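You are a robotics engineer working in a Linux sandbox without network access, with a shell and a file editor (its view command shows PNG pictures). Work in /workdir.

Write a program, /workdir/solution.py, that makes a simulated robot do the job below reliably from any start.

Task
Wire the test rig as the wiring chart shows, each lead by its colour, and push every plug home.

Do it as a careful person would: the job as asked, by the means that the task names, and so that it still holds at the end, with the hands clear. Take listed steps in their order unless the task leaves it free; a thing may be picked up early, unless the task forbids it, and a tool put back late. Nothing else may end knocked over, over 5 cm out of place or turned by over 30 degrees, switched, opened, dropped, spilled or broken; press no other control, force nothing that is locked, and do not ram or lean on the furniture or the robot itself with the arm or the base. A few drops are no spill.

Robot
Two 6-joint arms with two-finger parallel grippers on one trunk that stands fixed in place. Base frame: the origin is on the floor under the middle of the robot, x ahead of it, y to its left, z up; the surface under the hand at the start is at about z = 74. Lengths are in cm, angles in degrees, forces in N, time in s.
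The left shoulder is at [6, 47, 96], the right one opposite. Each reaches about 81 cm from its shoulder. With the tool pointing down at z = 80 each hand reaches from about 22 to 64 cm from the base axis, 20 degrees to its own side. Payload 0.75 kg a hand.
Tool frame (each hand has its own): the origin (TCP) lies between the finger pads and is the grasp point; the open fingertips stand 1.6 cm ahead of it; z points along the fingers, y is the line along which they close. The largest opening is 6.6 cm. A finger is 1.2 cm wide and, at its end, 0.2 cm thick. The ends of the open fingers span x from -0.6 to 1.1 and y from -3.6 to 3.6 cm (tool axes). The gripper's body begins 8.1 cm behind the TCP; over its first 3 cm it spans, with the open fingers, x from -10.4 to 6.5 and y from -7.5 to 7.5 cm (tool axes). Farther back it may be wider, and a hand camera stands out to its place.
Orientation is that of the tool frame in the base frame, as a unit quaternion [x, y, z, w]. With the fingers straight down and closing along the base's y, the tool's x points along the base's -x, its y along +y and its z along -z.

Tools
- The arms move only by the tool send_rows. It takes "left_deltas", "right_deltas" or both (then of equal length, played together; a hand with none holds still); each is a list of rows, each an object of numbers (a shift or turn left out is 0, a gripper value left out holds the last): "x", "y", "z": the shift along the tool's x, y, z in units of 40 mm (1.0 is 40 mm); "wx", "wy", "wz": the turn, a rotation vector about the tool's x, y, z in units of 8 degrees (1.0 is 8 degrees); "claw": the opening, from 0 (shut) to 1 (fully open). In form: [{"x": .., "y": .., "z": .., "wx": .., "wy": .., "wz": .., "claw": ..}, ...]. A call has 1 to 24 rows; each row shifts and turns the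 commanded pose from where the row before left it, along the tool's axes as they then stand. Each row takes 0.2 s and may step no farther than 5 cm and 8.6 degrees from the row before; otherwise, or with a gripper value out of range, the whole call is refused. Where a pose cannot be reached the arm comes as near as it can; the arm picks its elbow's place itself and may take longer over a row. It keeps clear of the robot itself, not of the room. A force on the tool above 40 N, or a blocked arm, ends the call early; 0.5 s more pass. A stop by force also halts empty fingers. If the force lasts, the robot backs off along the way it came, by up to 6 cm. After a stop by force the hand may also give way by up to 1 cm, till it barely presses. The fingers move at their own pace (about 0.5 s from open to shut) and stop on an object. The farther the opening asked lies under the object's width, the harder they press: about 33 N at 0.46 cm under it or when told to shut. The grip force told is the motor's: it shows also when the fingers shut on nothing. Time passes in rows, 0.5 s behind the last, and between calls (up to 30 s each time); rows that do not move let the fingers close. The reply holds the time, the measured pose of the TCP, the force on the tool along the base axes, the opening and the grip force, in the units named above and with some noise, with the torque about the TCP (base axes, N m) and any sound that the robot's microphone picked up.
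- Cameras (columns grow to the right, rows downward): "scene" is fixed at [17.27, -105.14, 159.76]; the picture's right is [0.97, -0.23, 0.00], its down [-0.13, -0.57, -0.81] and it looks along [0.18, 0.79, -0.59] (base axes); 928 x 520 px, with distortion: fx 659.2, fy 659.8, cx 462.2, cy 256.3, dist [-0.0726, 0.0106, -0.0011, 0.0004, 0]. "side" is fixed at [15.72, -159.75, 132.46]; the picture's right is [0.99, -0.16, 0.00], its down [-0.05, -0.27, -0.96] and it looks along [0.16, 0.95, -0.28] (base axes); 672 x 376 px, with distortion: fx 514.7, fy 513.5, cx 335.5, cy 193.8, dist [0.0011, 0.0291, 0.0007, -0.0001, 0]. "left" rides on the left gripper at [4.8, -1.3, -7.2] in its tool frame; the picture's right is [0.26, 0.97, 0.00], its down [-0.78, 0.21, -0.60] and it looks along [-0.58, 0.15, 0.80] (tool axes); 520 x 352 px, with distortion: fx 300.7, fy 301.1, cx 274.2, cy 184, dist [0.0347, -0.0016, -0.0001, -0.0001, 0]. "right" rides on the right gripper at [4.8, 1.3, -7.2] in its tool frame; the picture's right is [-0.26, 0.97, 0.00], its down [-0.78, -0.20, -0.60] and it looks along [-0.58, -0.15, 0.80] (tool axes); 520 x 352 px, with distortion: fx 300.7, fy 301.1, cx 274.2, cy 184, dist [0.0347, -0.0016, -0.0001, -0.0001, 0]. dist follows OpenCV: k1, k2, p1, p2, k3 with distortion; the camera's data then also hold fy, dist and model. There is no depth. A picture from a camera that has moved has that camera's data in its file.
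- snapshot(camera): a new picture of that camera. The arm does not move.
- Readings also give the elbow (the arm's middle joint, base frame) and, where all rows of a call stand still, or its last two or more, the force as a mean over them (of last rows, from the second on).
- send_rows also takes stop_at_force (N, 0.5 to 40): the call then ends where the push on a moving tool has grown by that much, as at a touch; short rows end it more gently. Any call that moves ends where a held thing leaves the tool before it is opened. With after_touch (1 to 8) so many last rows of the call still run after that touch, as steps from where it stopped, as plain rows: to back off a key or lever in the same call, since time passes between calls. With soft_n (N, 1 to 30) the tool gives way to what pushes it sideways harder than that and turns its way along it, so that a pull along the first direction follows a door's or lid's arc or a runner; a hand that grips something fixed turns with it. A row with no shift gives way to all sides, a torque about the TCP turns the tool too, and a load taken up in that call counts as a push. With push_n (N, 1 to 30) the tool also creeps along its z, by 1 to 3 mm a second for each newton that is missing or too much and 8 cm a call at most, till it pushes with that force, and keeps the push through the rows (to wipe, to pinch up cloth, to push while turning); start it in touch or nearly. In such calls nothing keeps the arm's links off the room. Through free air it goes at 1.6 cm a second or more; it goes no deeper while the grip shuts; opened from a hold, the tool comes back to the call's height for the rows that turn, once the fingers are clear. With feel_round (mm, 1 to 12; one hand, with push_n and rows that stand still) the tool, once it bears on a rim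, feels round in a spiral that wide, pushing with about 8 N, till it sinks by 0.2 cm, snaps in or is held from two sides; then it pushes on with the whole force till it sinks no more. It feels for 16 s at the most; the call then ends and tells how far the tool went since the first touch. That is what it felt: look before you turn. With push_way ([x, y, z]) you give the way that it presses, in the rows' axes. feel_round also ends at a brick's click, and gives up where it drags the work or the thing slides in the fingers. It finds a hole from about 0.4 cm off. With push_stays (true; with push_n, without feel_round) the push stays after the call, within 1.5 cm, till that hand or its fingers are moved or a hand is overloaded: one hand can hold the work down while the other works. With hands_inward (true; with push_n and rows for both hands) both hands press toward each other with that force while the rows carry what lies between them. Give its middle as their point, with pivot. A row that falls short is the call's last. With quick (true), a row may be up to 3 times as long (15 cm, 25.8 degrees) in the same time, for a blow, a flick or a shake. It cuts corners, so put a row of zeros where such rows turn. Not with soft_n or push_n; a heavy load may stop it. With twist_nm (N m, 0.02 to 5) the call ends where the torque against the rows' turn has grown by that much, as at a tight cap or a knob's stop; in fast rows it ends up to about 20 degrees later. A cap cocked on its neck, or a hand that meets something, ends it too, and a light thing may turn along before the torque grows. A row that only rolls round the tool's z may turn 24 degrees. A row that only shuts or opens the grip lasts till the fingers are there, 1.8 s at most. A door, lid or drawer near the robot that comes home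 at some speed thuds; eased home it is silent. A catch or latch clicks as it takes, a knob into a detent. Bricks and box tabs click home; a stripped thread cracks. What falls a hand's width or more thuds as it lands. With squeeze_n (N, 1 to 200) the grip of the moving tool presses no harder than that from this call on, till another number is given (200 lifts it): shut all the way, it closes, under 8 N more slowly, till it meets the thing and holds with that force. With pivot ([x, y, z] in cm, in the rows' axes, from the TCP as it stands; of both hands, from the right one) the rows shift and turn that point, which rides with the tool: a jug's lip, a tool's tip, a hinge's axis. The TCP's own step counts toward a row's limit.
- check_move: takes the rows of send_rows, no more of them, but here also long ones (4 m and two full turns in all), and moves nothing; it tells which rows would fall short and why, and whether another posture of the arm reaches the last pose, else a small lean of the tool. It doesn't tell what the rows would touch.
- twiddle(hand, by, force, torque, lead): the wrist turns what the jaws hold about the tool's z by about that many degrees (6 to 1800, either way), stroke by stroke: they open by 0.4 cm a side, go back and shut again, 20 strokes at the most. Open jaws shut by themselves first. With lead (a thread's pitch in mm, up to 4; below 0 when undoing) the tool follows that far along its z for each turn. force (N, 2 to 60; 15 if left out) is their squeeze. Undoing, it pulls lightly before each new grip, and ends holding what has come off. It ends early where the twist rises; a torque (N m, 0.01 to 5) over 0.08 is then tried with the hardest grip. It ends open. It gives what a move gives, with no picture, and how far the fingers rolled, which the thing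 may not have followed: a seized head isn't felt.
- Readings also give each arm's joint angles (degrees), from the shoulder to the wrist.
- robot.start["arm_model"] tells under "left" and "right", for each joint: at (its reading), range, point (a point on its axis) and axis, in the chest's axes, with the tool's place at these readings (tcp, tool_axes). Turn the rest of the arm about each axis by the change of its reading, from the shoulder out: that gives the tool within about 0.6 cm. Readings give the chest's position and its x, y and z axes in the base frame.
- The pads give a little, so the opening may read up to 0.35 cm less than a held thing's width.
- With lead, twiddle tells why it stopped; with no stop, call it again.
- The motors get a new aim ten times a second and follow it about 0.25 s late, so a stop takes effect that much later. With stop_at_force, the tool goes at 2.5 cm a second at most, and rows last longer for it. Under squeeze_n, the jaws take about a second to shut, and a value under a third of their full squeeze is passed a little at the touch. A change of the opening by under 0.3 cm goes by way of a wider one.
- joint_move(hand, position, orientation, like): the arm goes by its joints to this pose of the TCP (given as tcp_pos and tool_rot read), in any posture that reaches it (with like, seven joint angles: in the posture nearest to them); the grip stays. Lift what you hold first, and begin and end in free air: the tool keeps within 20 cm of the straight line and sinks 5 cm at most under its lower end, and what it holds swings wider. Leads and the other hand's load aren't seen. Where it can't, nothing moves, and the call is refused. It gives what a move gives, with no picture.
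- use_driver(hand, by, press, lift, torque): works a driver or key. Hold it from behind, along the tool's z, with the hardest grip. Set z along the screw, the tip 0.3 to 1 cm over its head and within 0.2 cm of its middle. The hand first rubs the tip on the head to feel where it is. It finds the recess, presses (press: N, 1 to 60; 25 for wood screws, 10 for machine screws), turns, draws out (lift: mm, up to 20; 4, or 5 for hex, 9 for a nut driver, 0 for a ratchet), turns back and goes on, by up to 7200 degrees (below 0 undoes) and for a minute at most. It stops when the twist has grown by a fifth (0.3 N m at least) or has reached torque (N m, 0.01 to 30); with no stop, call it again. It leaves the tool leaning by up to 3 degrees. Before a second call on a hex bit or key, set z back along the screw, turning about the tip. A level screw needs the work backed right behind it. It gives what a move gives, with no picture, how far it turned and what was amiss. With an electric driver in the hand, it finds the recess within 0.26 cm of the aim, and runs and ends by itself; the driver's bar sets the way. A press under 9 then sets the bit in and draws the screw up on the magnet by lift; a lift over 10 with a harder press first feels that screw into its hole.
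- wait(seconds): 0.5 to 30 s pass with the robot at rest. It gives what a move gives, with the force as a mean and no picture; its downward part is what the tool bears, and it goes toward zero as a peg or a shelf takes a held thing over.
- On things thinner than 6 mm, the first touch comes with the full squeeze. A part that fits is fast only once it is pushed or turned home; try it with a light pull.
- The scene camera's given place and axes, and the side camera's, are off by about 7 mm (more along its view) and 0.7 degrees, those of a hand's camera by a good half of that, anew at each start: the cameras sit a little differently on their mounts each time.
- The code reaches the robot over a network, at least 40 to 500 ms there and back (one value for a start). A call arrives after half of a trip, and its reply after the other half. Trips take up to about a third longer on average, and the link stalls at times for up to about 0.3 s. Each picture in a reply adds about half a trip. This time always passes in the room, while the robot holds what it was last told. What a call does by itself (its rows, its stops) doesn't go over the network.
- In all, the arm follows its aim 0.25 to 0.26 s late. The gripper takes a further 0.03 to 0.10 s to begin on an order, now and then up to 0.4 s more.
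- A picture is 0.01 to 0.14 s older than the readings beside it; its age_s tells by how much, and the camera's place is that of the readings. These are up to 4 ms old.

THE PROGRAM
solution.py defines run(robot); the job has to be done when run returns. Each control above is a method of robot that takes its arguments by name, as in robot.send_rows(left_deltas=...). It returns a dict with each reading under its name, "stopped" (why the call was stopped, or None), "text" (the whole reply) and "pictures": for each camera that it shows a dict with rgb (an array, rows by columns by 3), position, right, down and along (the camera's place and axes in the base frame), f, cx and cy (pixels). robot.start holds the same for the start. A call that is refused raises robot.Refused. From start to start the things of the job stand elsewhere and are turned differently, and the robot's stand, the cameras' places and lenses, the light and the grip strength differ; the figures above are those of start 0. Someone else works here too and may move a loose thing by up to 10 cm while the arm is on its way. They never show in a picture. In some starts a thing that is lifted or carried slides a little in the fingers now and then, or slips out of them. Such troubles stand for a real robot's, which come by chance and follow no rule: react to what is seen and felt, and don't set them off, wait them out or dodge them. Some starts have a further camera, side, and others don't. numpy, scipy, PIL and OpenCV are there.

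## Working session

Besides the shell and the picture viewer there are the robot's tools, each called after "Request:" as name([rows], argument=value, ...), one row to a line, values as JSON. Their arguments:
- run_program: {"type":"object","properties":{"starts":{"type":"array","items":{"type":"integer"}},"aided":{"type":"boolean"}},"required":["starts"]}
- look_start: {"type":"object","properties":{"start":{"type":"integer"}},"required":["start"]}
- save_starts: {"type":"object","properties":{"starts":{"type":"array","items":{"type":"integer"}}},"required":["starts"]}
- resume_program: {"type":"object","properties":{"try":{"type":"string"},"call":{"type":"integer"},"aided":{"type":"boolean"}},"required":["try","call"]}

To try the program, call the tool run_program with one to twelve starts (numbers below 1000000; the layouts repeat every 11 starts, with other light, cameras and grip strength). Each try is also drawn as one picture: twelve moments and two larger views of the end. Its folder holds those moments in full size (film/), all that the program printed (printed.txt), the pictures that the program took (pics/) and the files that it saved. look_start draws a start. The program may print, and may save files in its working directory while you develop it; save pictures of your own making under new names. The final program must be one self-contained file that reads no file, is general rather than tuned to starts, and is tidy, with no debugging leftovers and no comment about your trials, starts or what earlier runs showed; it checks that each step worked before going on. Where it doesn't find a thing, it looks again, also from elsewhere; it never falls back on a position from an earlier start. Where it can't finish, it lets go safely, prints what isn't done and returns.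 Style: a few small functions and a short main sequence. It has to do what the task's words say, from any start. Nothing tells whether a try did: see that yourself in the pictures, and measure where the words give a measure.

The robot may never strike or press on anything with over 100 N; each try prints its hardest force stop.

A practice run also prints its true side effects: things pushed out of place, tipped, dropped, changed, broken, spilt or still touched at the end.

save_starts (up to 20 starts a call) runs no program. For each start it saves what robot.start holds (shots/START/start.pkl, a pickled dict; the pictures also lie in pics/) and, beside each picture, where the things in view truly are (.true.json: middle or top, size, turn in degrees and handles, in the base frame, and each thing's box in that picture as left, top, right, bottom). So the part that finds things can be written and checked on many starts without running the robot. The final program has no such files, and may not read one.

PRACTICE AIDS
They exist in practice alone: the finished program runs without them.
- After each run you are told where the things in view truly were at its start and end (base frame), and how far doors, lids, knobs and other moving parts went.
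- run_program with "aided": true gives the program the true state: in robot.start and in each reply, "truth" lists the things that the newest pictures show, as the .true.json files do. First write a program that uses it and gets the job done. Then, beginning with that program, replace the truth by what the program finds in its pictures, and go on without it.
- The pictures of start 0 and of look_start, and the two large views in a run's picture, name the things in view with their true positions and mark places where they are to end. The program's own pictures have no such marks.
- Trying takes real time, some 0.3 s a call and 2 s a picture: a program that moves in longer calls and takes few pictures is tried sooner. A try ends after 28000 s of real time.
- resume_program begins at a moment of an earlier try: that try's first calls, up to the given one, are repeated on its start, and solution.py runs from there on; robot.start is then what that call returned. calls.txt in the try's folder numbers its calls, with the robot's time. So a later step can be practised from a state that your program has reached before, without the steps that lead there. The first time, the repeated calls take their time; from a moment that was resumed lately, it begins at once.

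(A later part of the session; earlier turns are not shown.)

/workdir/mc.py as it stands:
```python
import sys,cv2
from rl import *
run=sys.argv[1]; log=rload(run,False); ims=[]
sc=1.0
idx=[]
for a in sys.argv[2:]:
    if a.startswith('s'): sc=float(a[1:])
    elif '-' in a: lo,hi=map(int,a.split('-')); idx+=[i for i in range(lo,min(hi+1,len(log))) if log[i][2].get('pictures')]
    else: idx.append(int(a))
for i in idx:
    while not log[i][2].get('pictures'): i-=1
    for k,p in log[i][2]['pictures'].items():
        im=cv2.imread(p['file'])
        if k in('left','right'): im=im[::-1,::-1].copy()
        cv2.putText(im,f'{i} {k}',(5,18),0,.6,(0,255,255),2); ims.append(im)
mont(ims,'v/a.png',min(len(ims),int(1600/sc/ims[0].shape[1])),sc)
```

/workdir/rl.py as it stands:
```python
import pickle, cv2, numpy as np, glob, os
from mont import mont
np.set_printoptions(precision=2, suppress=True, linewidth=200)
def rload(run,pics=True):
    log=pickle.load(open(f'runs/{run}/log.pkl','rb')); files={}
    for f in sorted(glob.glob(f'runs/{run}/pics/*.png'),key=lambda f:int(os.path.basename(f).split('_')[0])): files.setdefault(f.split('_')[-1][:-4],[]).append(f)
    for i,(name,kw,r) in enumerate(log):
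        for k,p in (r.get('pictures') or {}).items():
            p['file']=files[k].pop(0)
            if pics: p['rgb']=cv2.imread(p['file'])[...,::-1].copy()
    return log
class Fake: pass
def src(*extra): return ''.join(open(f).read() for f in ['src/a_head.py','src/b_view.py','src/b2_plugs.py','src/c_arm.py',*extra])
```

View /workdir/v/a.png

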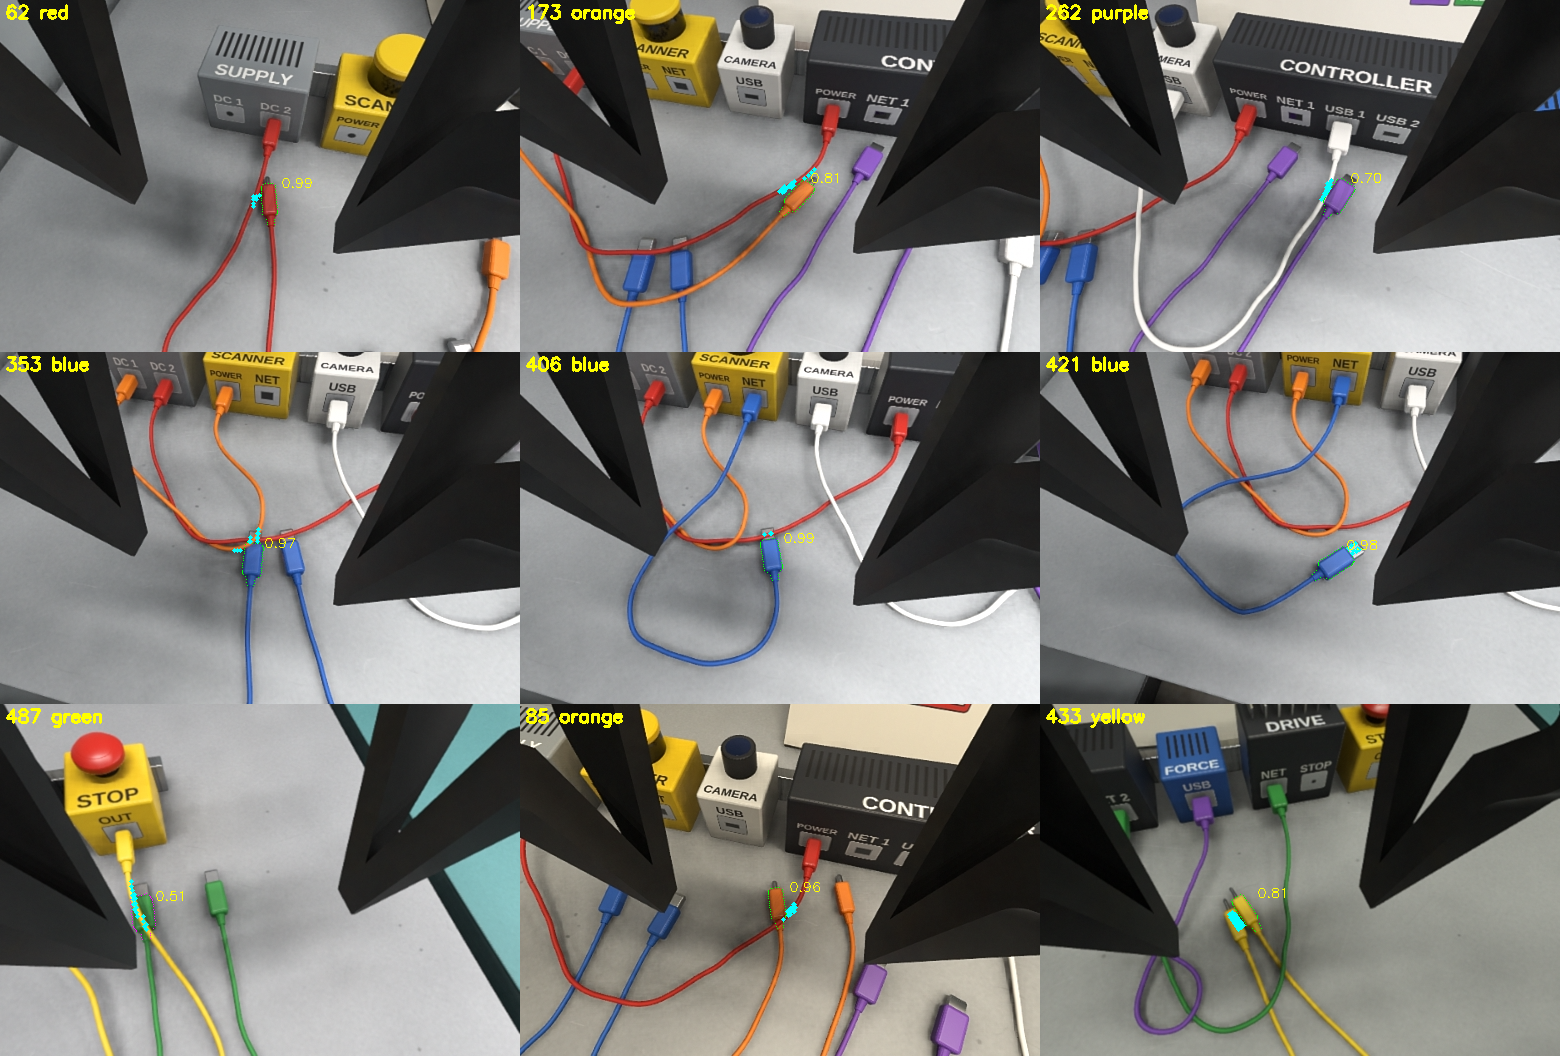

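```bash
cd /workdir && cat > ll.py <<'E'
import sys
from rl import *
log=rload(sys.argv[1],False); a,b=map(int,sys.argv[2:4])
for i in range(a,b+1):
    n,kw,r=log[i]
    if n=='snapshot': print(i,'snap',kw['camera']); continue
    if 'refused' in r: print(i,r); continue
    s='left' if 'left_deltas' in kw else 'right'
    rows=kw[s+'_deltas']
    print(i,s[0],len(rows),'t%.0f'%r['time_s'],r[s+'_tcp_pos'],'F',r[s+'_force'],'w',r[s+'_gripper_width'],'claw' if 'claw' in rows[0] else '', r['text'].partition('heard')[2][:30].split('\n')[0], (r['stopped'] or '')[:60])
E
python ll.py 018_start0 419 430; grep -E "^42[1-9] " runs/018_start0/notes.txt | cut -c1-150; python ll.py 018_start1 288 304;  grep -E "^(29[0-9]|30[0-4]) " runs/018_start1/notes.txt | cut -c1-150; awk '$1>=455 && $1<=735' runs/018_start1/notes.txt | grep -E "PLAN|survey|depth" | cut -c1-130 | head -50
```

```text
419 snap left
420 l 3 t581 [29.9, 24.62, 91.97] F [-4.4, 3.0, -0.3] w 6.54 claw  
421 snap left
422 l 17 t586 [30.05, 30.97, 79.73] F [1.9, -1.0, 3.9] w 1.71 claw  
423 l 3 t588 [30.42, 31.11, 77.97] F [1.7, -0.2, 3.1] w 1.71   
424 l 2 t589 [30.5, 30.95, 76.59] F [1.9, -0.8, 3.6] w 1.71   
425 l 2 t590 [30.39, 31.06, 75.69] F [-1.5, -0.3, 15.9] w 1.74   
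426 l 1 t591 [30.0, 31.11, 75.71] F [0.3, -0.2, 8.0] w 0.56 claw  stopped in row 1 (left hand): the force on the tool passed i
427 l 1 t592 [29.99, 31.1, 75.72] F [-1.1, -0.4, 2.9] w 1.96 claw  
428 l 3 t593 [29.34, 31.14, 78.17] F [2.1, -1.3, -5.3] w 1.95   
429 l 3 t594 [26.88, 30.93, 80.62] F [4.7, -2.8, -5.5] w 6.54 claw  
430 snap left
421 regret bl0.0 gr0.0
421 DO left (-10.80 2 False) False 2.43 [-19.53  21.37   0.7 ] -43.79 0.02
425 down [-0.08 -0.05  0.15] [-1.5 -0.3 15.9]
426 MISHAP stopped in row 1 (left hand): the force on the tool passed its limit at 40 N (the readings are from after the stop); the commanded pose is 
288 snap right
289 r 5 t366 [31.21, -29.14, 93.17] F [5.9, 4.1, -1.3] w 6.63 claw  
290 snap right
291 r 7 t369 [34.92, -30.43, 81.0] F [1.4, -0.1, 2.5] w 6.63 claw  
292 snap right
293 r 2 t370 [37.91, -29.93, 79.74] F [-5.3, -2.0, 2.6] w 2.72 claw  
294 r 3 t371 [37.96, -29.73, 78.26] F [-4.9, -3.5, 2.7] w 2.72   
295 r 3 t373 [37.83, -30.06, 76.77] F [0.6, 0.5, 3.6] w 2.72   
296 r 2 t374 [38.08, -30.35, 75.74] F [1.0, -0.1, 3.6] w 2.72   
297 r 1 t375 [38.12, -30.27, 75.71] F [1.8, 0.2, 2.1] w 1.42 claw  
298 r 11 t378 [51.23, -12.97, 79.32] F [-10.4, -21.1, 0.8] w 1.52   
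299 snap right
300 r 6 t380 [52.75, -12.72, 77.96] F [10.0, 6.3, 0.4] w 1.54   stopped in row 6 (right hand): the force on the tool passed 
301 r 1 t381 [52.83, -13.11, 77.7] F [12.0, 6.3, -3.1] w 3.01 claw  
302 r 3 t383 [52.36, -13.31, 80.5] F [11.7, 6.5, -5.0] w 3.01   
303 r 3 t384 [49.53, -12.76, 83.14] F [11.0, 8.3, -3.9] w 6.6 claw  
304 snap right
290 regret bl2.5 gr0.0 pu0.0
292 depth 0.55 [1.76 0.47 2.65 0.19 0.11 0.01]
292 DO right (-0.40 16 False) True 3.50 [-17.17 -30.06   0.71] 15.44 0.43
296 down [ 0.07 -0.23 -0.04] [ 1.  -0.1  3.6]
297 grip 1.42 1.60
299 held 0.42
299 hold [ 0.04 -2.26 -0.29] [0.25 0.02 0.04] 1.52
300 MISHAP stopped in row 6 (right hand): the force on the tool passed its limit at 40 N (the readings are from after the stop); the commanded pose is
304 regret bl2.5 gr0.0 pu1.3
304 PLAN 14 green CONTROLLER socket 5 [ -4. -14.] t 384 41
486 survey pu(-12,6,25)? missing 2
486 PLAN 23 purple CONTROLLER socket 4 [-12.   6.] t 614 62
501 survey pu(-10,-3,-27)? pu(-11,6,22)? missing 0
501 PLAN 24 purple FORCE socket 1 [-10.  -3.] t 633 65
505 survey pu(-11,6,21)? pu(-10,-3,-25)? missing 0
505 PLAN 25 purple FORCE socket 1 [-10.  -3.] t 637 65
511 survey pu(-10,-3,-25)? pu(-11,6,21)? missing 0
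511 PLAN 26 purple FORCE socket 1 [-10.  -3.] t 643 67
515 survey pu(-11,6,20)? pu(-10,-3,-25)? missing 0
515 PLAN 27 purple FORCE socket 1 [-10.  -3.] t 648 68
521 survey pu(-10,-3,-26)? pu(-11,6,20)? missing 0
521 PLAN 28 purple FORCE socket 1 [-10.  -3.] t 655 69
525 survey pu(-11,6,21)? pu(-10,-3,-25)? missing 0
525 PLAN 29 purple FORCE socket 1 [-10.  -3.] t 659 70
531 survey pu(-10,-3,-25)? pu(-11,6,21)? missing 0
531 PLAN 30 purple FORCE socket 1 [-10.  -3.] t 665 72
537 survey pu(-10,-3,-26)? pu(-11,6,22)? missing 0
537 PLAN 31 purple FORCE socket 1 [-10.  -3.] t 671 73
541 survey pu(-10,-3,-25)? pu(-11,6,22)? missing 0
541 PLAN 32 purple FORCE socket 1 [-10.  -3.] t 675 74
547 survey pu(-10,-3,-26)? pu(-11,6,21)? missing 0
547 PLAN 33 purple FORCE socket 1 [-10.  -3.] t 682 75
551 survey pu(-11,6,21)? pu(-10,-3,-25)? missing 0
551 PLAN 34 purple FORCE socket 1 [-10.  -3.] t 687 76
557 survey pu(-10,-3,-25)? pu(-11,6,21)? missing 0
557 PLAN 35 purple FORCE socket 1 [-10.  -3.] t 693 77
561 survey pu(-11,6,21)? pu(-10,-3,-26)? missing 0
561 PLAN 36 purple FORCE socket 1 [-10.  -3.] t 696 78
567 survey pu(-10,-3,-27)? pu(-11,6,21)? missing 0
567 PLAN 37 purple FORCE socket 1 [-10.  -3.] t 702 79
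571 survey pu(-10,-3,-25)? pu(-11,6,21)? missing 0
571 PLAN 38 purple FORCE socket 1 [-10.  -3.] t 706 80
575 survey pu(-11,6,20)? pu(-10,-3,-25)? missing 0
575 PLAN 39 purple FORCE socket 1 [-10.  -3.] t 711 81
581 survey pu(-10,-3,-25)? pu(-11,6,21)? missing 0
581 PLAN 40 purple FORCE socket 1 [-10.  -3.] t 718 82
585 survey pu(-11,6,21)? pu(-10,-3,-25)? missing 0
585 PLAN 41 purple FORCE socket 1 [-10.  -3.] t 722 83
589 survey pu(-11,6,21)? pu(-10,-3,-25)? missing 0
589 PLAN 42 purple FORCE socket 1 [-10.  -3.] t 726 84
593 survey pu(-11,6,21)? pu(-10,-3,-25)? missing 0
593 PLAN 43 purple FORCE socket 1 [-10.  -3.] t 730 85
599 survey pu(-10,-3,-26)? pu(-11,6,22)? missing 0
599 PLAN 44 purple FORCE socket 1 [-10.  -3.] t 736 87
611 PLAN 0 purple CONTROLLER socket 4 [-11.   6.] t 754 89
614 PLAN 1 purple CONTROLLER socket 4 [-10.  -4.] t 759 89
643 survey pu(-11,6,26)? missing 2
643 PLAN 2 purple CONTROLLER socket 4 [-11.   6.] t 795 94
673 survey pu(-12,6,25)? missing 2
673 PLAN 3 purple CONTROLLER socket 4 [-12.   6.] t 831 99
```

```bash
cd /workdir && python mc.py 018_start1 255-257 269-292 304-308 462-475 s0.75
```

```text
(no output)
```

View /workdir/v/a.png

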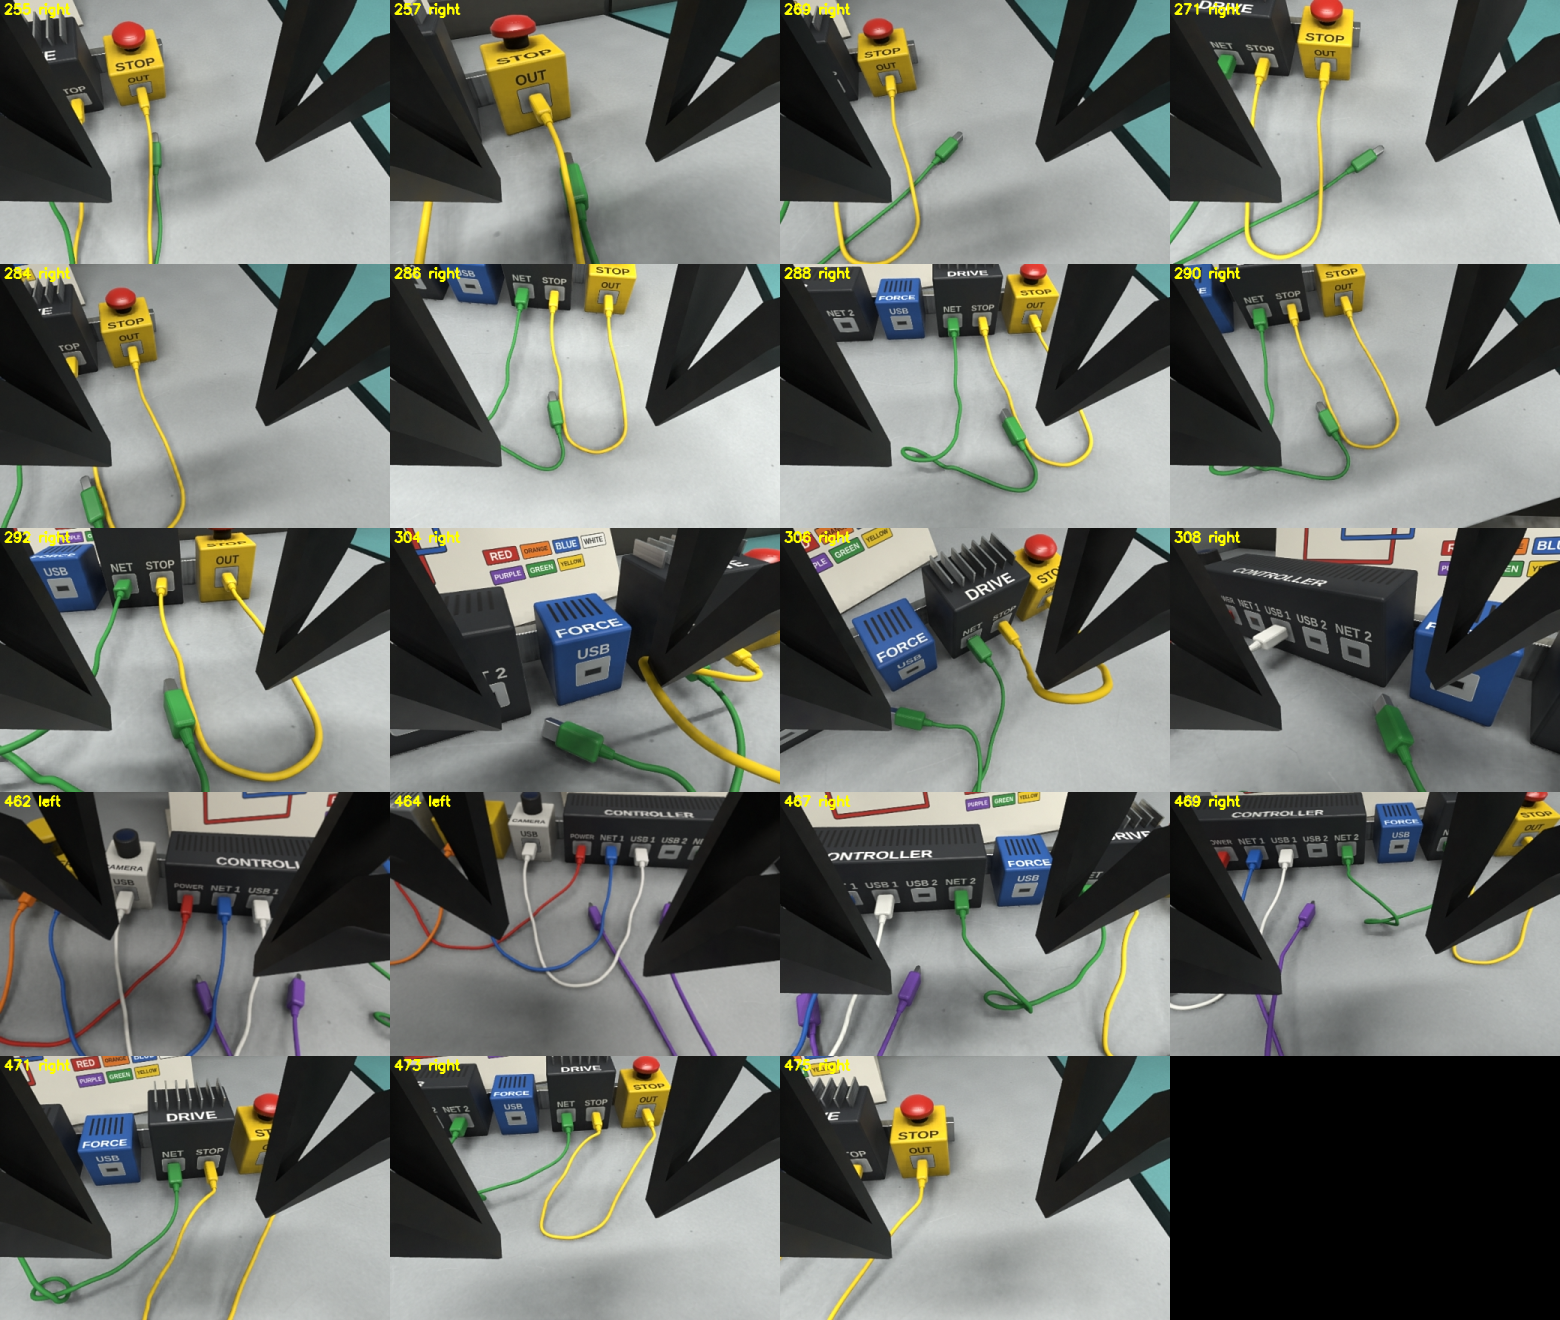

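```bash
cd /workdir && grep -E "DO|MISHAP|GONE|PRESS|MISS|lay|PLAN" runs/018_start2/notes.txt | awk '/PLAN/{p=$4" "$5" "$7; n++; next} {print $0, "|", p, n; n=0}' | cut -c1-130
```

```text
39 DO left (-0.40 16 False) True 0.00 [-11.96  17.66   0.66] 4.55 -0.37 | orange SUPPLY 1 1
62 DO left (-0.40 16 False) True 0.00 [-10.94  11.98   0.65] -63.06 0.02 | orange SCANNER 1 1
85 DO right (-2.30 2 False) False 2.09 [-5.48 -7.4   0.59] 2.75 -0.01 | white CAMERA 1 1
90 lay [ -9. -10.] -50.00 | white CAMERA 1 0
127 DO left (-0.40 39 False) True 0.00 [ -7.12 -10.5    0.56] -31.00 2.18 | white CAMERA 1 5
142 MISS (0 0) [ 0.   -0.   -0.06] 6 [ 0.03 -0.24 -0.03] 8 [ 0.05 -0.3  -0.08] | white CAMERA 1 0
162 DO left (-0.80 42 False) True 0.30 [ -4.68 -11.65   0.57] -48.98 2.20 | white CONTROLLER 3 1
187 DO right (-0.40 16 False) True 0.00 [-13.17 -32.58   0.67] -6.67 -0.87 | green CONTROLLER 5 1
212 DO right (-0.40 16 False) True 0.00 [-14.15 -40.29   0.68] -76.44 0.91 | green DRIVE 1 1
234 DO right (-2.30 10 False) False 2.09 [ -6.69 -25.26   0.6 ] 30.93 -0.05 | yellow STOP 1 1
239 lay [ -7.5 -35.5] 25.00 | yellow STOP 1 0
251 DO right (-0.40 16 False) True 0.00 [ -6.95 -35.59   0.61] 11.01 -0.51 | yellow STOP 1 1
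277 DO right (-0.40 16 False) True 0.67 [ -9.52 -19.75   0.6 ] 34.23 0.09 | yellow DRIVE 2 1
308 DO left (-0.40 26 False) False 1.80 [-3.2  5.6  0.6] 5.12 -0.03 | purple CONTROLLER 4 2
313 lay [-15.   -5.5] 0.00 | purple CONTROLLER 4 0
325 DO right (-0.40 16 False) True 0.00 [-12.25  -6.44   0.59] -43.86 0.74 | purple FORCE 1 1
349 DO left (-2.80 10 False) False 2.11 [-2.97 26.27  0.71] -12.49 0.02 | blue CONTROLLER 2 2
354 lay [-15.  20.] 0.00 | blue CONTROLLER 2 0
366 DO left (-0.40 16 False) True 1.00 [-15.34  18.18   0.69] -43.33 -0.82 | blue CONTROLLER 2 1
390 DO left (-0.40 26 False) True 1.02 [-2.36 32.8   0.71] -6.50 -0.65 | blue SCANNER 2 1
413 DO left (-0.40 42 False) True 0.00 [-5.34 43.45  0.66] 33.14 -1.02 | red SUPPLY 2 1
443 DO right (-2.30 26 False) False 2.09 [-2.39 -2.18  0.6 ] 39.53 -0.08 | purple CONTROLLER 4 1
448 lay [-21.   -5.5] 25.00 | purple CONTROLLER 4 0
463 DO left (-16.30 2 False) False 2.65 [-5.73 37.24  0.65] 63.88 -0.08 | red CONTROLLER 1 1
468 lay [-1.11 31.84] 24.88 | red CONTROLLER 1 0
480 DO left (-0.40 16 False) True 9.87 [-5.6  30.98  0.65] -33.73 1.17 | red CONTROLLER 1 1
521 GONE SCANNER socket 2 | red CONTROLLER 1 0
559 DO left (-2.80 2 False) False 3.61 [-5.03 15.81  0.7 ] -45.54 0.21 | blue SCANNER 2 1
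564 lay [-12.   5.] 0.00 | blue SCANNER 2 0
576 DO left (-0.40 12 False) True 0.00 [-14.07   4.71   1.03] -57.42 -16.56 | blue SCANNER 2 1
581 MISHAP the fingers caught more than they should | blue SCANNER 2 0
589 DO left (-0.40 16 False) True 1.20 [-13.88   4.68   0.72] -58.44 -0.04 | blue SCANNER 2 1
594 MISHAP the fingers caught more than they should | blue SCANNER 2 0
618 DO left (-0.40 16 False) True 2.40 [-14.05   4.91   1.03] -57.78 -12.78 | blue SCANNER 2 4
623 MISHAP the fingers caught more than they should | blue SCANNER 2 0
629 DO left (-2.30 2 False) False 3.09 [-13.91   4.71   0.71] -58.66 -0.15 | blue SCANNER 2 1
634 MISHAP the fingers caught more than they should | blue SCANNER 2 0
642 DO left (-0.40 16 False) True 3.60 [-13.97   4.91   1.82] -55.90 27.25 | blue SCANNER 2 1
647 MISHAP the fingers shut on nothing | blue SCANNER 2 0
653 DO left (-10.80 2 False) False 4.68 [-13.14   5.     0.7 ] -59.20 -0.07 | blue SCANNER 2 1
658 lay [-12. -13.] -50.00 | blue SCANNER 2 0
673 DO right (-4.80 2 True) False 2.19 [-24.73  -6.89   0.6 ] 134.04 -0.01 | purple CONTROLLER 4 1
678 lay [-21.   -2.5] 80.00 | purple CONTROLLER 4 0
688 DO right (-2.30 2 False) False 2.59 [-23.83  -5.12   0.6 ] 143.33 -0.28 | purple CONTROLLER 4 1
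694 MISHAP the fingers caught more than they should | purple CONTROLLER 4 0
700 DO right (-7.80 2 True) False 2.31 [-23.85  -5.15   0.6 ] 142.92 -0.03 | purple CONTROLLER 4 1
705 MISHAP the fingers shut on nothing | purple CONTROLLER 4 0
713 DO right (-4.80 2 False) False 2.69 [-24.33  -3.45   0.6 ] 138.78 -0.08 | purple CONTROLLER 4 1
718 lay [-21.  -11.5] 0.00 | purple CONTROLLER 4 0
730 DO right (-0.40 31 False) True 0.20 [-22.71  -7.38   0.59] 96.63 -1.52 | purple CONTROLLER 4 1
754 DO left (-5.30 2 False) False 2.21 [-5.48  6.24  0.7 ] -51.15 -0.14 | blue SCANNER 2 1
759 MISHAP the fingers shut on nothing | blue SCANNER 2 0
765 DO left (-8.30 2 False) False 2.33 [-5.66  6.1   0.7 ] -51.41 -0.29 | blue SCANNER 2 1
770 lay [-13.5   3.5] 0.00 | blue SCANNER 2 0
780 DO left (-7.80 2 False) False 2.81 [-24.33   1.98   0.7 ] -104.04 0.02 | blue SCANNER 2 1
785 lay [-13.5   2. ] -50.00 | blue SCANNER 2 0
797 DO left (-0.40 16 False) True 3.27 [-15.64   1.33   0.69] -69.52 -1.07 | blue SCANNER 2 1
823 GONE CONTROLLER socket 2 | blue SCANNER 2 0
839 DO left (0.10 16 False) True 0.74 [-10.17  10.92   0.7 ] -83.62 0.93 | blue CONTROLLER 2 1
```

```bash
cd /workdir && python mc.py 018_start2 85 96-127 430-521 s0.6
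```

```text
(no output)
```

View /workdir/v/a.png

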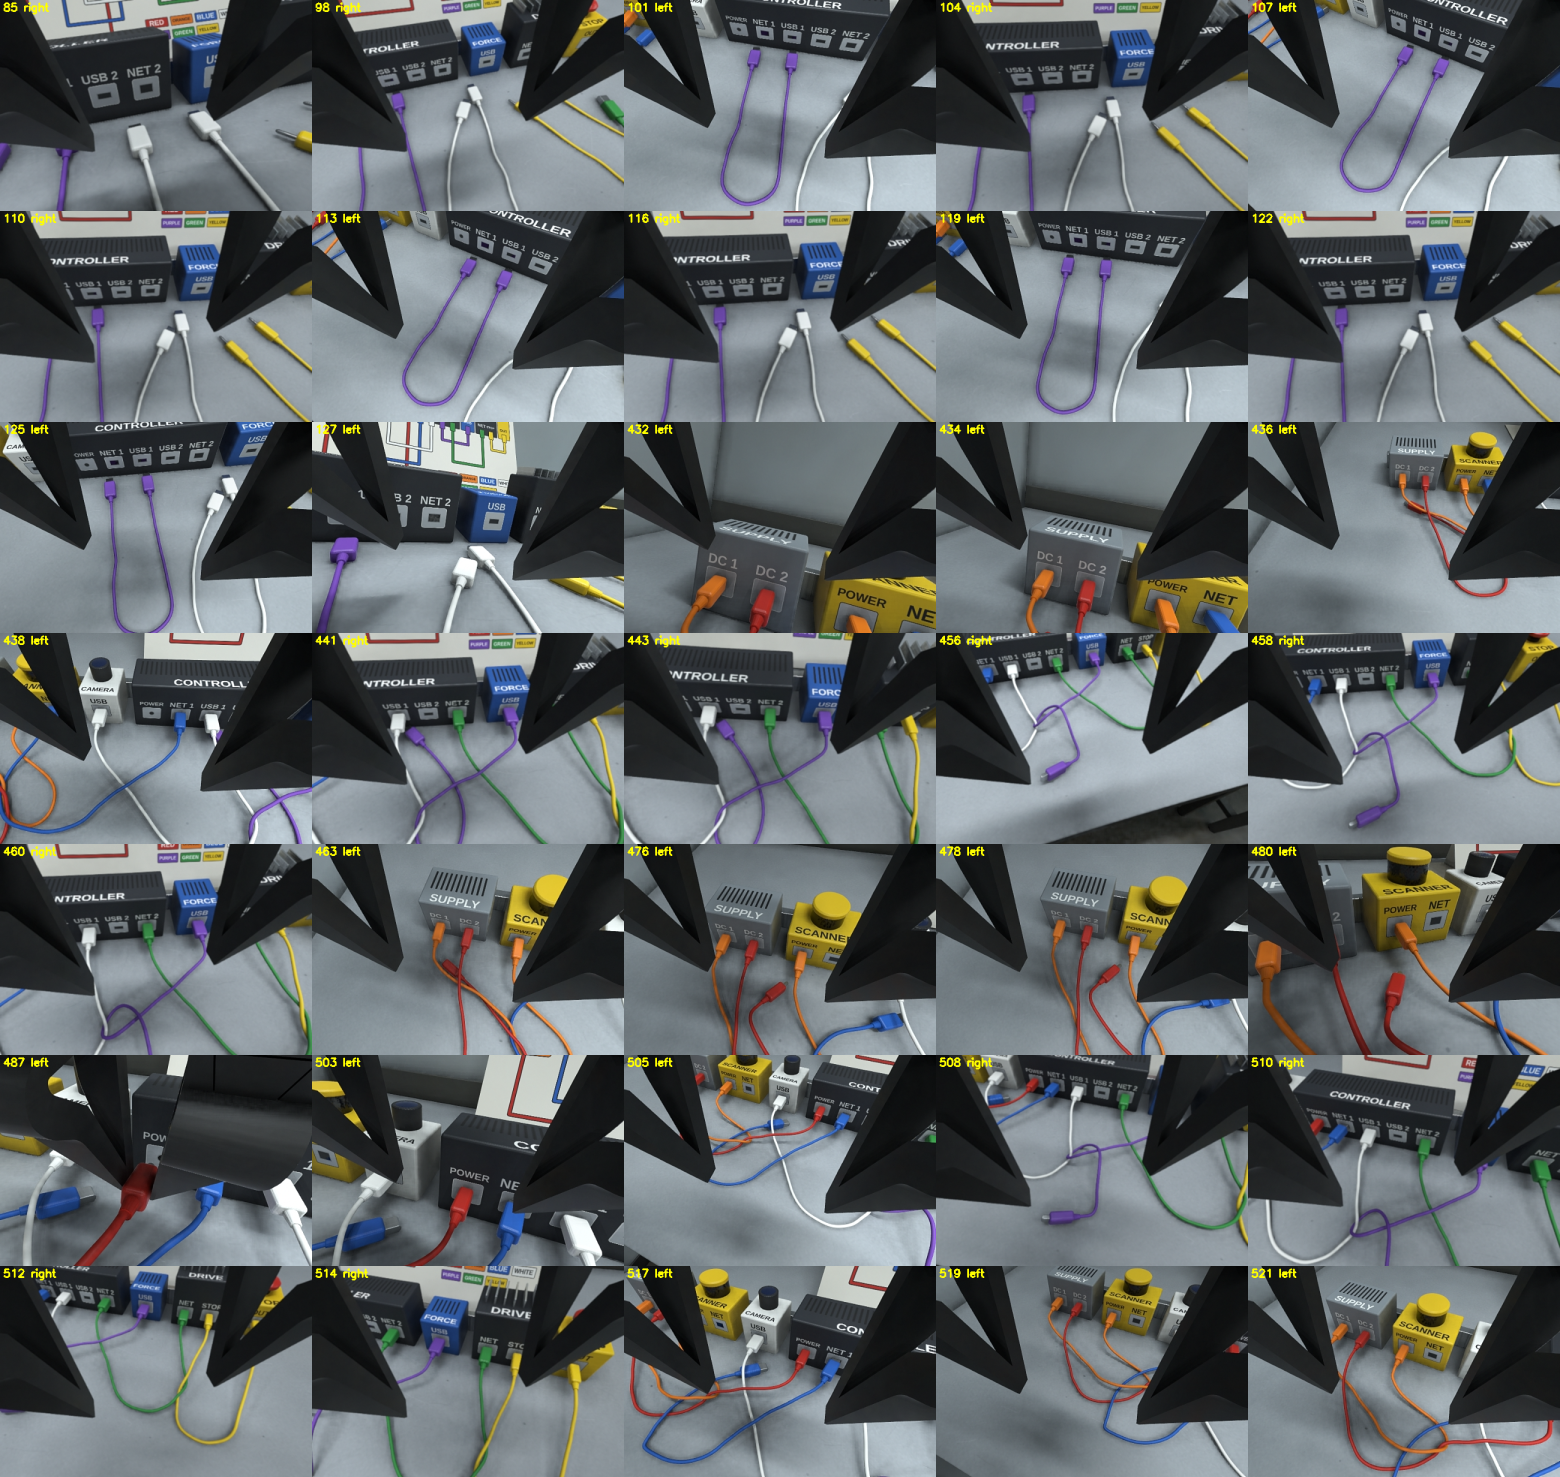

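```bash
cd /workdir && for s in 0 1 2 3; do awk '/ DO /{d=$4" "$5" "$7} / down /{dn=$0} / grip |MISHAP/{ if (d!="") {split(d,a,"[( ]"); if (a[2]<-1.4) print d, "|", dn, "|", $2,$3,$4,$5; d=""}}' runs/018_start$s/notes.txt; done | cut -c1-140; grep -h " seat " runs/018_start*/notes.txt | wc -l; grep -h " grip " runs/018_start*/notes.txt | awk '$4>1{printf "%s/%.2f ", $4,$3-$4}'; echo; grep -h " held " runs/018_start*/notes.txt | awk '{printf "%s ", $3}'; echo;  grep -h " depth " runs/018_start*/notes.txt | awk '{printf "%s ", $3}'
```

```text
(-4.30 2 False | 66 down [-0.01 -0.07  0.13] [-11.3   4.2   9.9] | grip 0.18 0.60 
(-2.80 2 False | 177 down [0.06 0.01 0.06] [ 2.5 -0.9 10. ] | grip 0.50 0.60 
(-15.30 2 False | 266 down [-0.12 -0.06  0.11] [ 0.1 -0.9  8.2] | grip 0.22 0.60 
(-2.30 2 False | 357 down [ 0.3  -0.31  0.15] [-6.2  2.5  6.8] | grip 1.37 0.60 
(-4.80 2 False | 368 down [-0.14  0.06  0.16] [-1.   2.9 14.8] | grip 0.22 0.60 
(-7.80 2 False | 410 down [-0.1  -0.03  0.16] [-1.3  2.8 16.1] | grip 0.23 0.60 
(-10.80 2 False | 425 down [-0.08 -0.05  0.15] [-1.5 -0.3 15.9] | MISHAP stopped in row
(-4.80 2 False | 436 down [0.05 0.12 0.16] [-3.9  2.2 14.8] | grip 0.24 0.60 
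(-7.80 2 False | 451 down [0.12 0.05 0.16] [-9.1 10.  11. ] | grip 0.25 0.60 
(-4.80 2 False | 491 down [-0.05  0.05  0.04] [0.4 0.4 7.5] | grip 0.23 0.60 
(-15.80 2 False | 275 down [ 0.03 -0.09  0.43] [-5.8 -5.5 18.7] | grip 0.22 0.60 
(-6.80 2 False | 323 down [-0.   -0.05  0.13] [-1.2 -1.6 11.4] | grip 0.17 0.60 
(-8.80 2 False | 370 down [ 0.21 -0.28  0.37] [ 0.8 -2.   2.4] | grip 0.21 0.60 
(-3.80 2 False | 389 down [0.06 0.   0.13] [-0.4  0.8  7.4] | grip 0.21 0.60 
(-4.80 2 False | 427 down [ 0.02 -0.1   0.13] [-0.3  1.9  9.7] | grip 0.22 0.60 
(-2.30 2 False | 735 down [0.37 0.04 0.28] [-10.8 -11.8   1.1] | grip 1.09 0.60 
(-4.80 2 False | 747 down [ 0.03 -0.06  0.13] [-0.1  0.3  8.4] | grip 0.18 0.60 
(-10.80 2 False | 787 down [ 0.17 -0.27  0.15] [-3.2  5.6  1.6] | grip 0.25 0.60 
(-2.30 2 False | 89 down [0.03 0.1  0.02] [-9.4 -9.8  2.6] | grip 0.47 0.60 
(-2.30 10 False | 238 down [ 0.01 -0.08  0.06] [-1.  -0.9  2.6] | grip 0.58 0.60 
(-2.80 10 False | 353 down [0.11 0.03 0.25] [ 2.5 -1.9  5.1] | grip 0.50 0.60 
(-2.30 26 False | 447 down [-0.03 -0.1   0.09] [-1.1 -1.4  9.3] | grip 0.48 0.60 
(-16.30 2 False | 467 down [ 0.16 -0.09  0.4 ] [-7.7  5.3 11.9] | grip 0.29 0.60 
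(-2.80 2 False | 563 down [-0.26  0.07  0.08] [-4.4  1.7  9.6] | grip 0.40 0.60 
(-2.30 2 False | 633 down [ 0.18 -0.09  0.11] [-5.3  7.1  3.7] | grip 1.40 0.60 
(-10.80 2 False | 657 down [ 0.15 -0.27  0.12] [-4.4  4.   3. ] | grip 0.15 0.60 
(-4.80 2 False | 677 down [-0.11 -0.01 -0.06] [-1.1 -1.1  2.4] | grip 0.20 0.60 
(-2.30 2 False | 693 down [-0.01 -0.03 -0.08] [0.8 0.5 2.9] | grip 1.53 0.60 
(-7.80 2 False | 704 down [ 0.1  -0.1   0.25] [ 0.1 -2.7  7.3] | grip 0.01 0.60 
(-4.80 2 False | 717 down [-0.11  0.07 -0.09] [ 0.5 -0.3  2.8] | grip 0.26 0.60 
(-5.30 2 False | 758 down [0.16 0.02 0.41] [ 2.1 -1.5  9.1] | grip 0.04 0.60 
(-8.30 2 False | 769 down [0.13 0.11 0.37] [-0.4  0.2  8.5] | grip 0.22 0.60 
(-7.80 2 False | 784 down [ 0.16 -0.19  0.24] [-4.3  5.   2.8] | grip 0.21 0.60 
(-3.80 2 False | 89 down [ 0.2  -0.17  0.01] [-6.5  6.2  1.7] | grip 0.19 0.60 
(-5.80 2 False | 367 down [ 0.22 -0.27  0.19] [-0.5 -0.4  2.9] | grip 0.22 0.60 
(-3.30 2 False | 382 down [0.07 0.05 0.09] [ 1.6 -1.2  3. ] | grip 0.18 0.60 
(-7.80 2 False | 397 down [ 0.13 -0.1   0.03] [-1.4  3.   2.3] | grip 0.23 0.60 
(-8.30 2 False | 437 down [-0.13  0.14  0.22] [-1.5 -0.4 12.9] | grip 0.24 0.60 
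261
1.30/-0.11 1.30/-0.10 1.20/-0.11 1.20/-0.15 1.30/-0.11 1.30/-0.12 1.80/-0.11 1.80/-0.12 1.80/-0.11 1.80/-0.11 1.80/-0.10 1.60/-0.12 1.60/-0.12 1.60/-0.13 1.60/-0.10 1.60/-0.13 1.30/-0.12 1.30/-0.10 1.30/-0.09 1.30/-0.10 1.80/-0.10 1.80/-0.09 1.20/-0.09 1.20/-0.10 1.60/-0.08 1.60/-0.31 1.60/-0.18 1.60/0.30 1.60/-0.14 1.60/-0.11 1.60/-0.13 1.80/-0.10 1.80/-0.11 1.30/-0.12 1.30/-0.13 1.80/-0.10 1.80/-0.12 1.60/-0.12 1.60/-0.13 1.20/-0.13 1.20/-0.10 1.80/-0.12 1.80/-0.13 1.60/-0.08 1.60/-0.13 1.30/-0.09 1.30/-0.11 1.60/0.37 1.60/0.37 1.60/0.37 1.60/-1.60 1.80/-0.12 1.60/-0.13 1.60/-0.12 1.30/-0.17 1.30/-0.10 1.30/-0.10 1.60/-0.11 1.60/-0.14 1.30/-0.08 1.30/-0.09 1.80/-0.12 1.80/-0.11 1.60/-0.12 1.60/-0.09 1.80/-0.13 1.80/-0.14 1.20/-0.14 1.20/-0.13 
0.93 0.83 0.87 0.82 0.81 0.93 0.83 0.96 0.68 0.81 0.81 0.79 0.92 0.46 0.66 0.62 0.86 0.84 0.77 0.74 1.00 0.97 0.84 0.83 0.66 0.42 0.63 0.93 0.80 0.71 0.85 0.85 0.81 0.91 1.00 0.70 0.78 0.86 0.87 0.70 0.86 0.83 0.85 0.81 0.73 0.78 0.78 0.78 0.79 0.83 0.73 0.84 0.71 0.73 0.86 0.74 0.51 0.62 0.71 0.55 0.87 0.91 
0.94 0.99 0.84 0.91 0.94 0.94 0.86 0.77 0.83 0.40 0.68 0.60 0.96 0.96 0.93 0.92 0.72 0.92 0.94 0.94 0.99 0.77 0.90 0.91 0.91 0.93 0.47 0.55 0.75 0.40 0.46 0.99 0.99 0.40 0.40 0.40 0.90 0.91 0.94 0.94 0.69 0.95 0.93 0.91 0.64 0.91 0.91 0.88 0.74 0.97 0.96 0.92 0.99 0.59 0.64 0.40 0.59 0.63 0.76 0.70 0.92 0.84 0.94 0.94 0.90 0.97 0.92 0.77 0.79 0.98 0.95 0.98 0.91 0.89 0.88 0.89 0.91 0.91 
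```

```bash
cd /workdir && python mc.py 018_start2 559 574-655 665-730 s0.6
```

```text
(no output)
```

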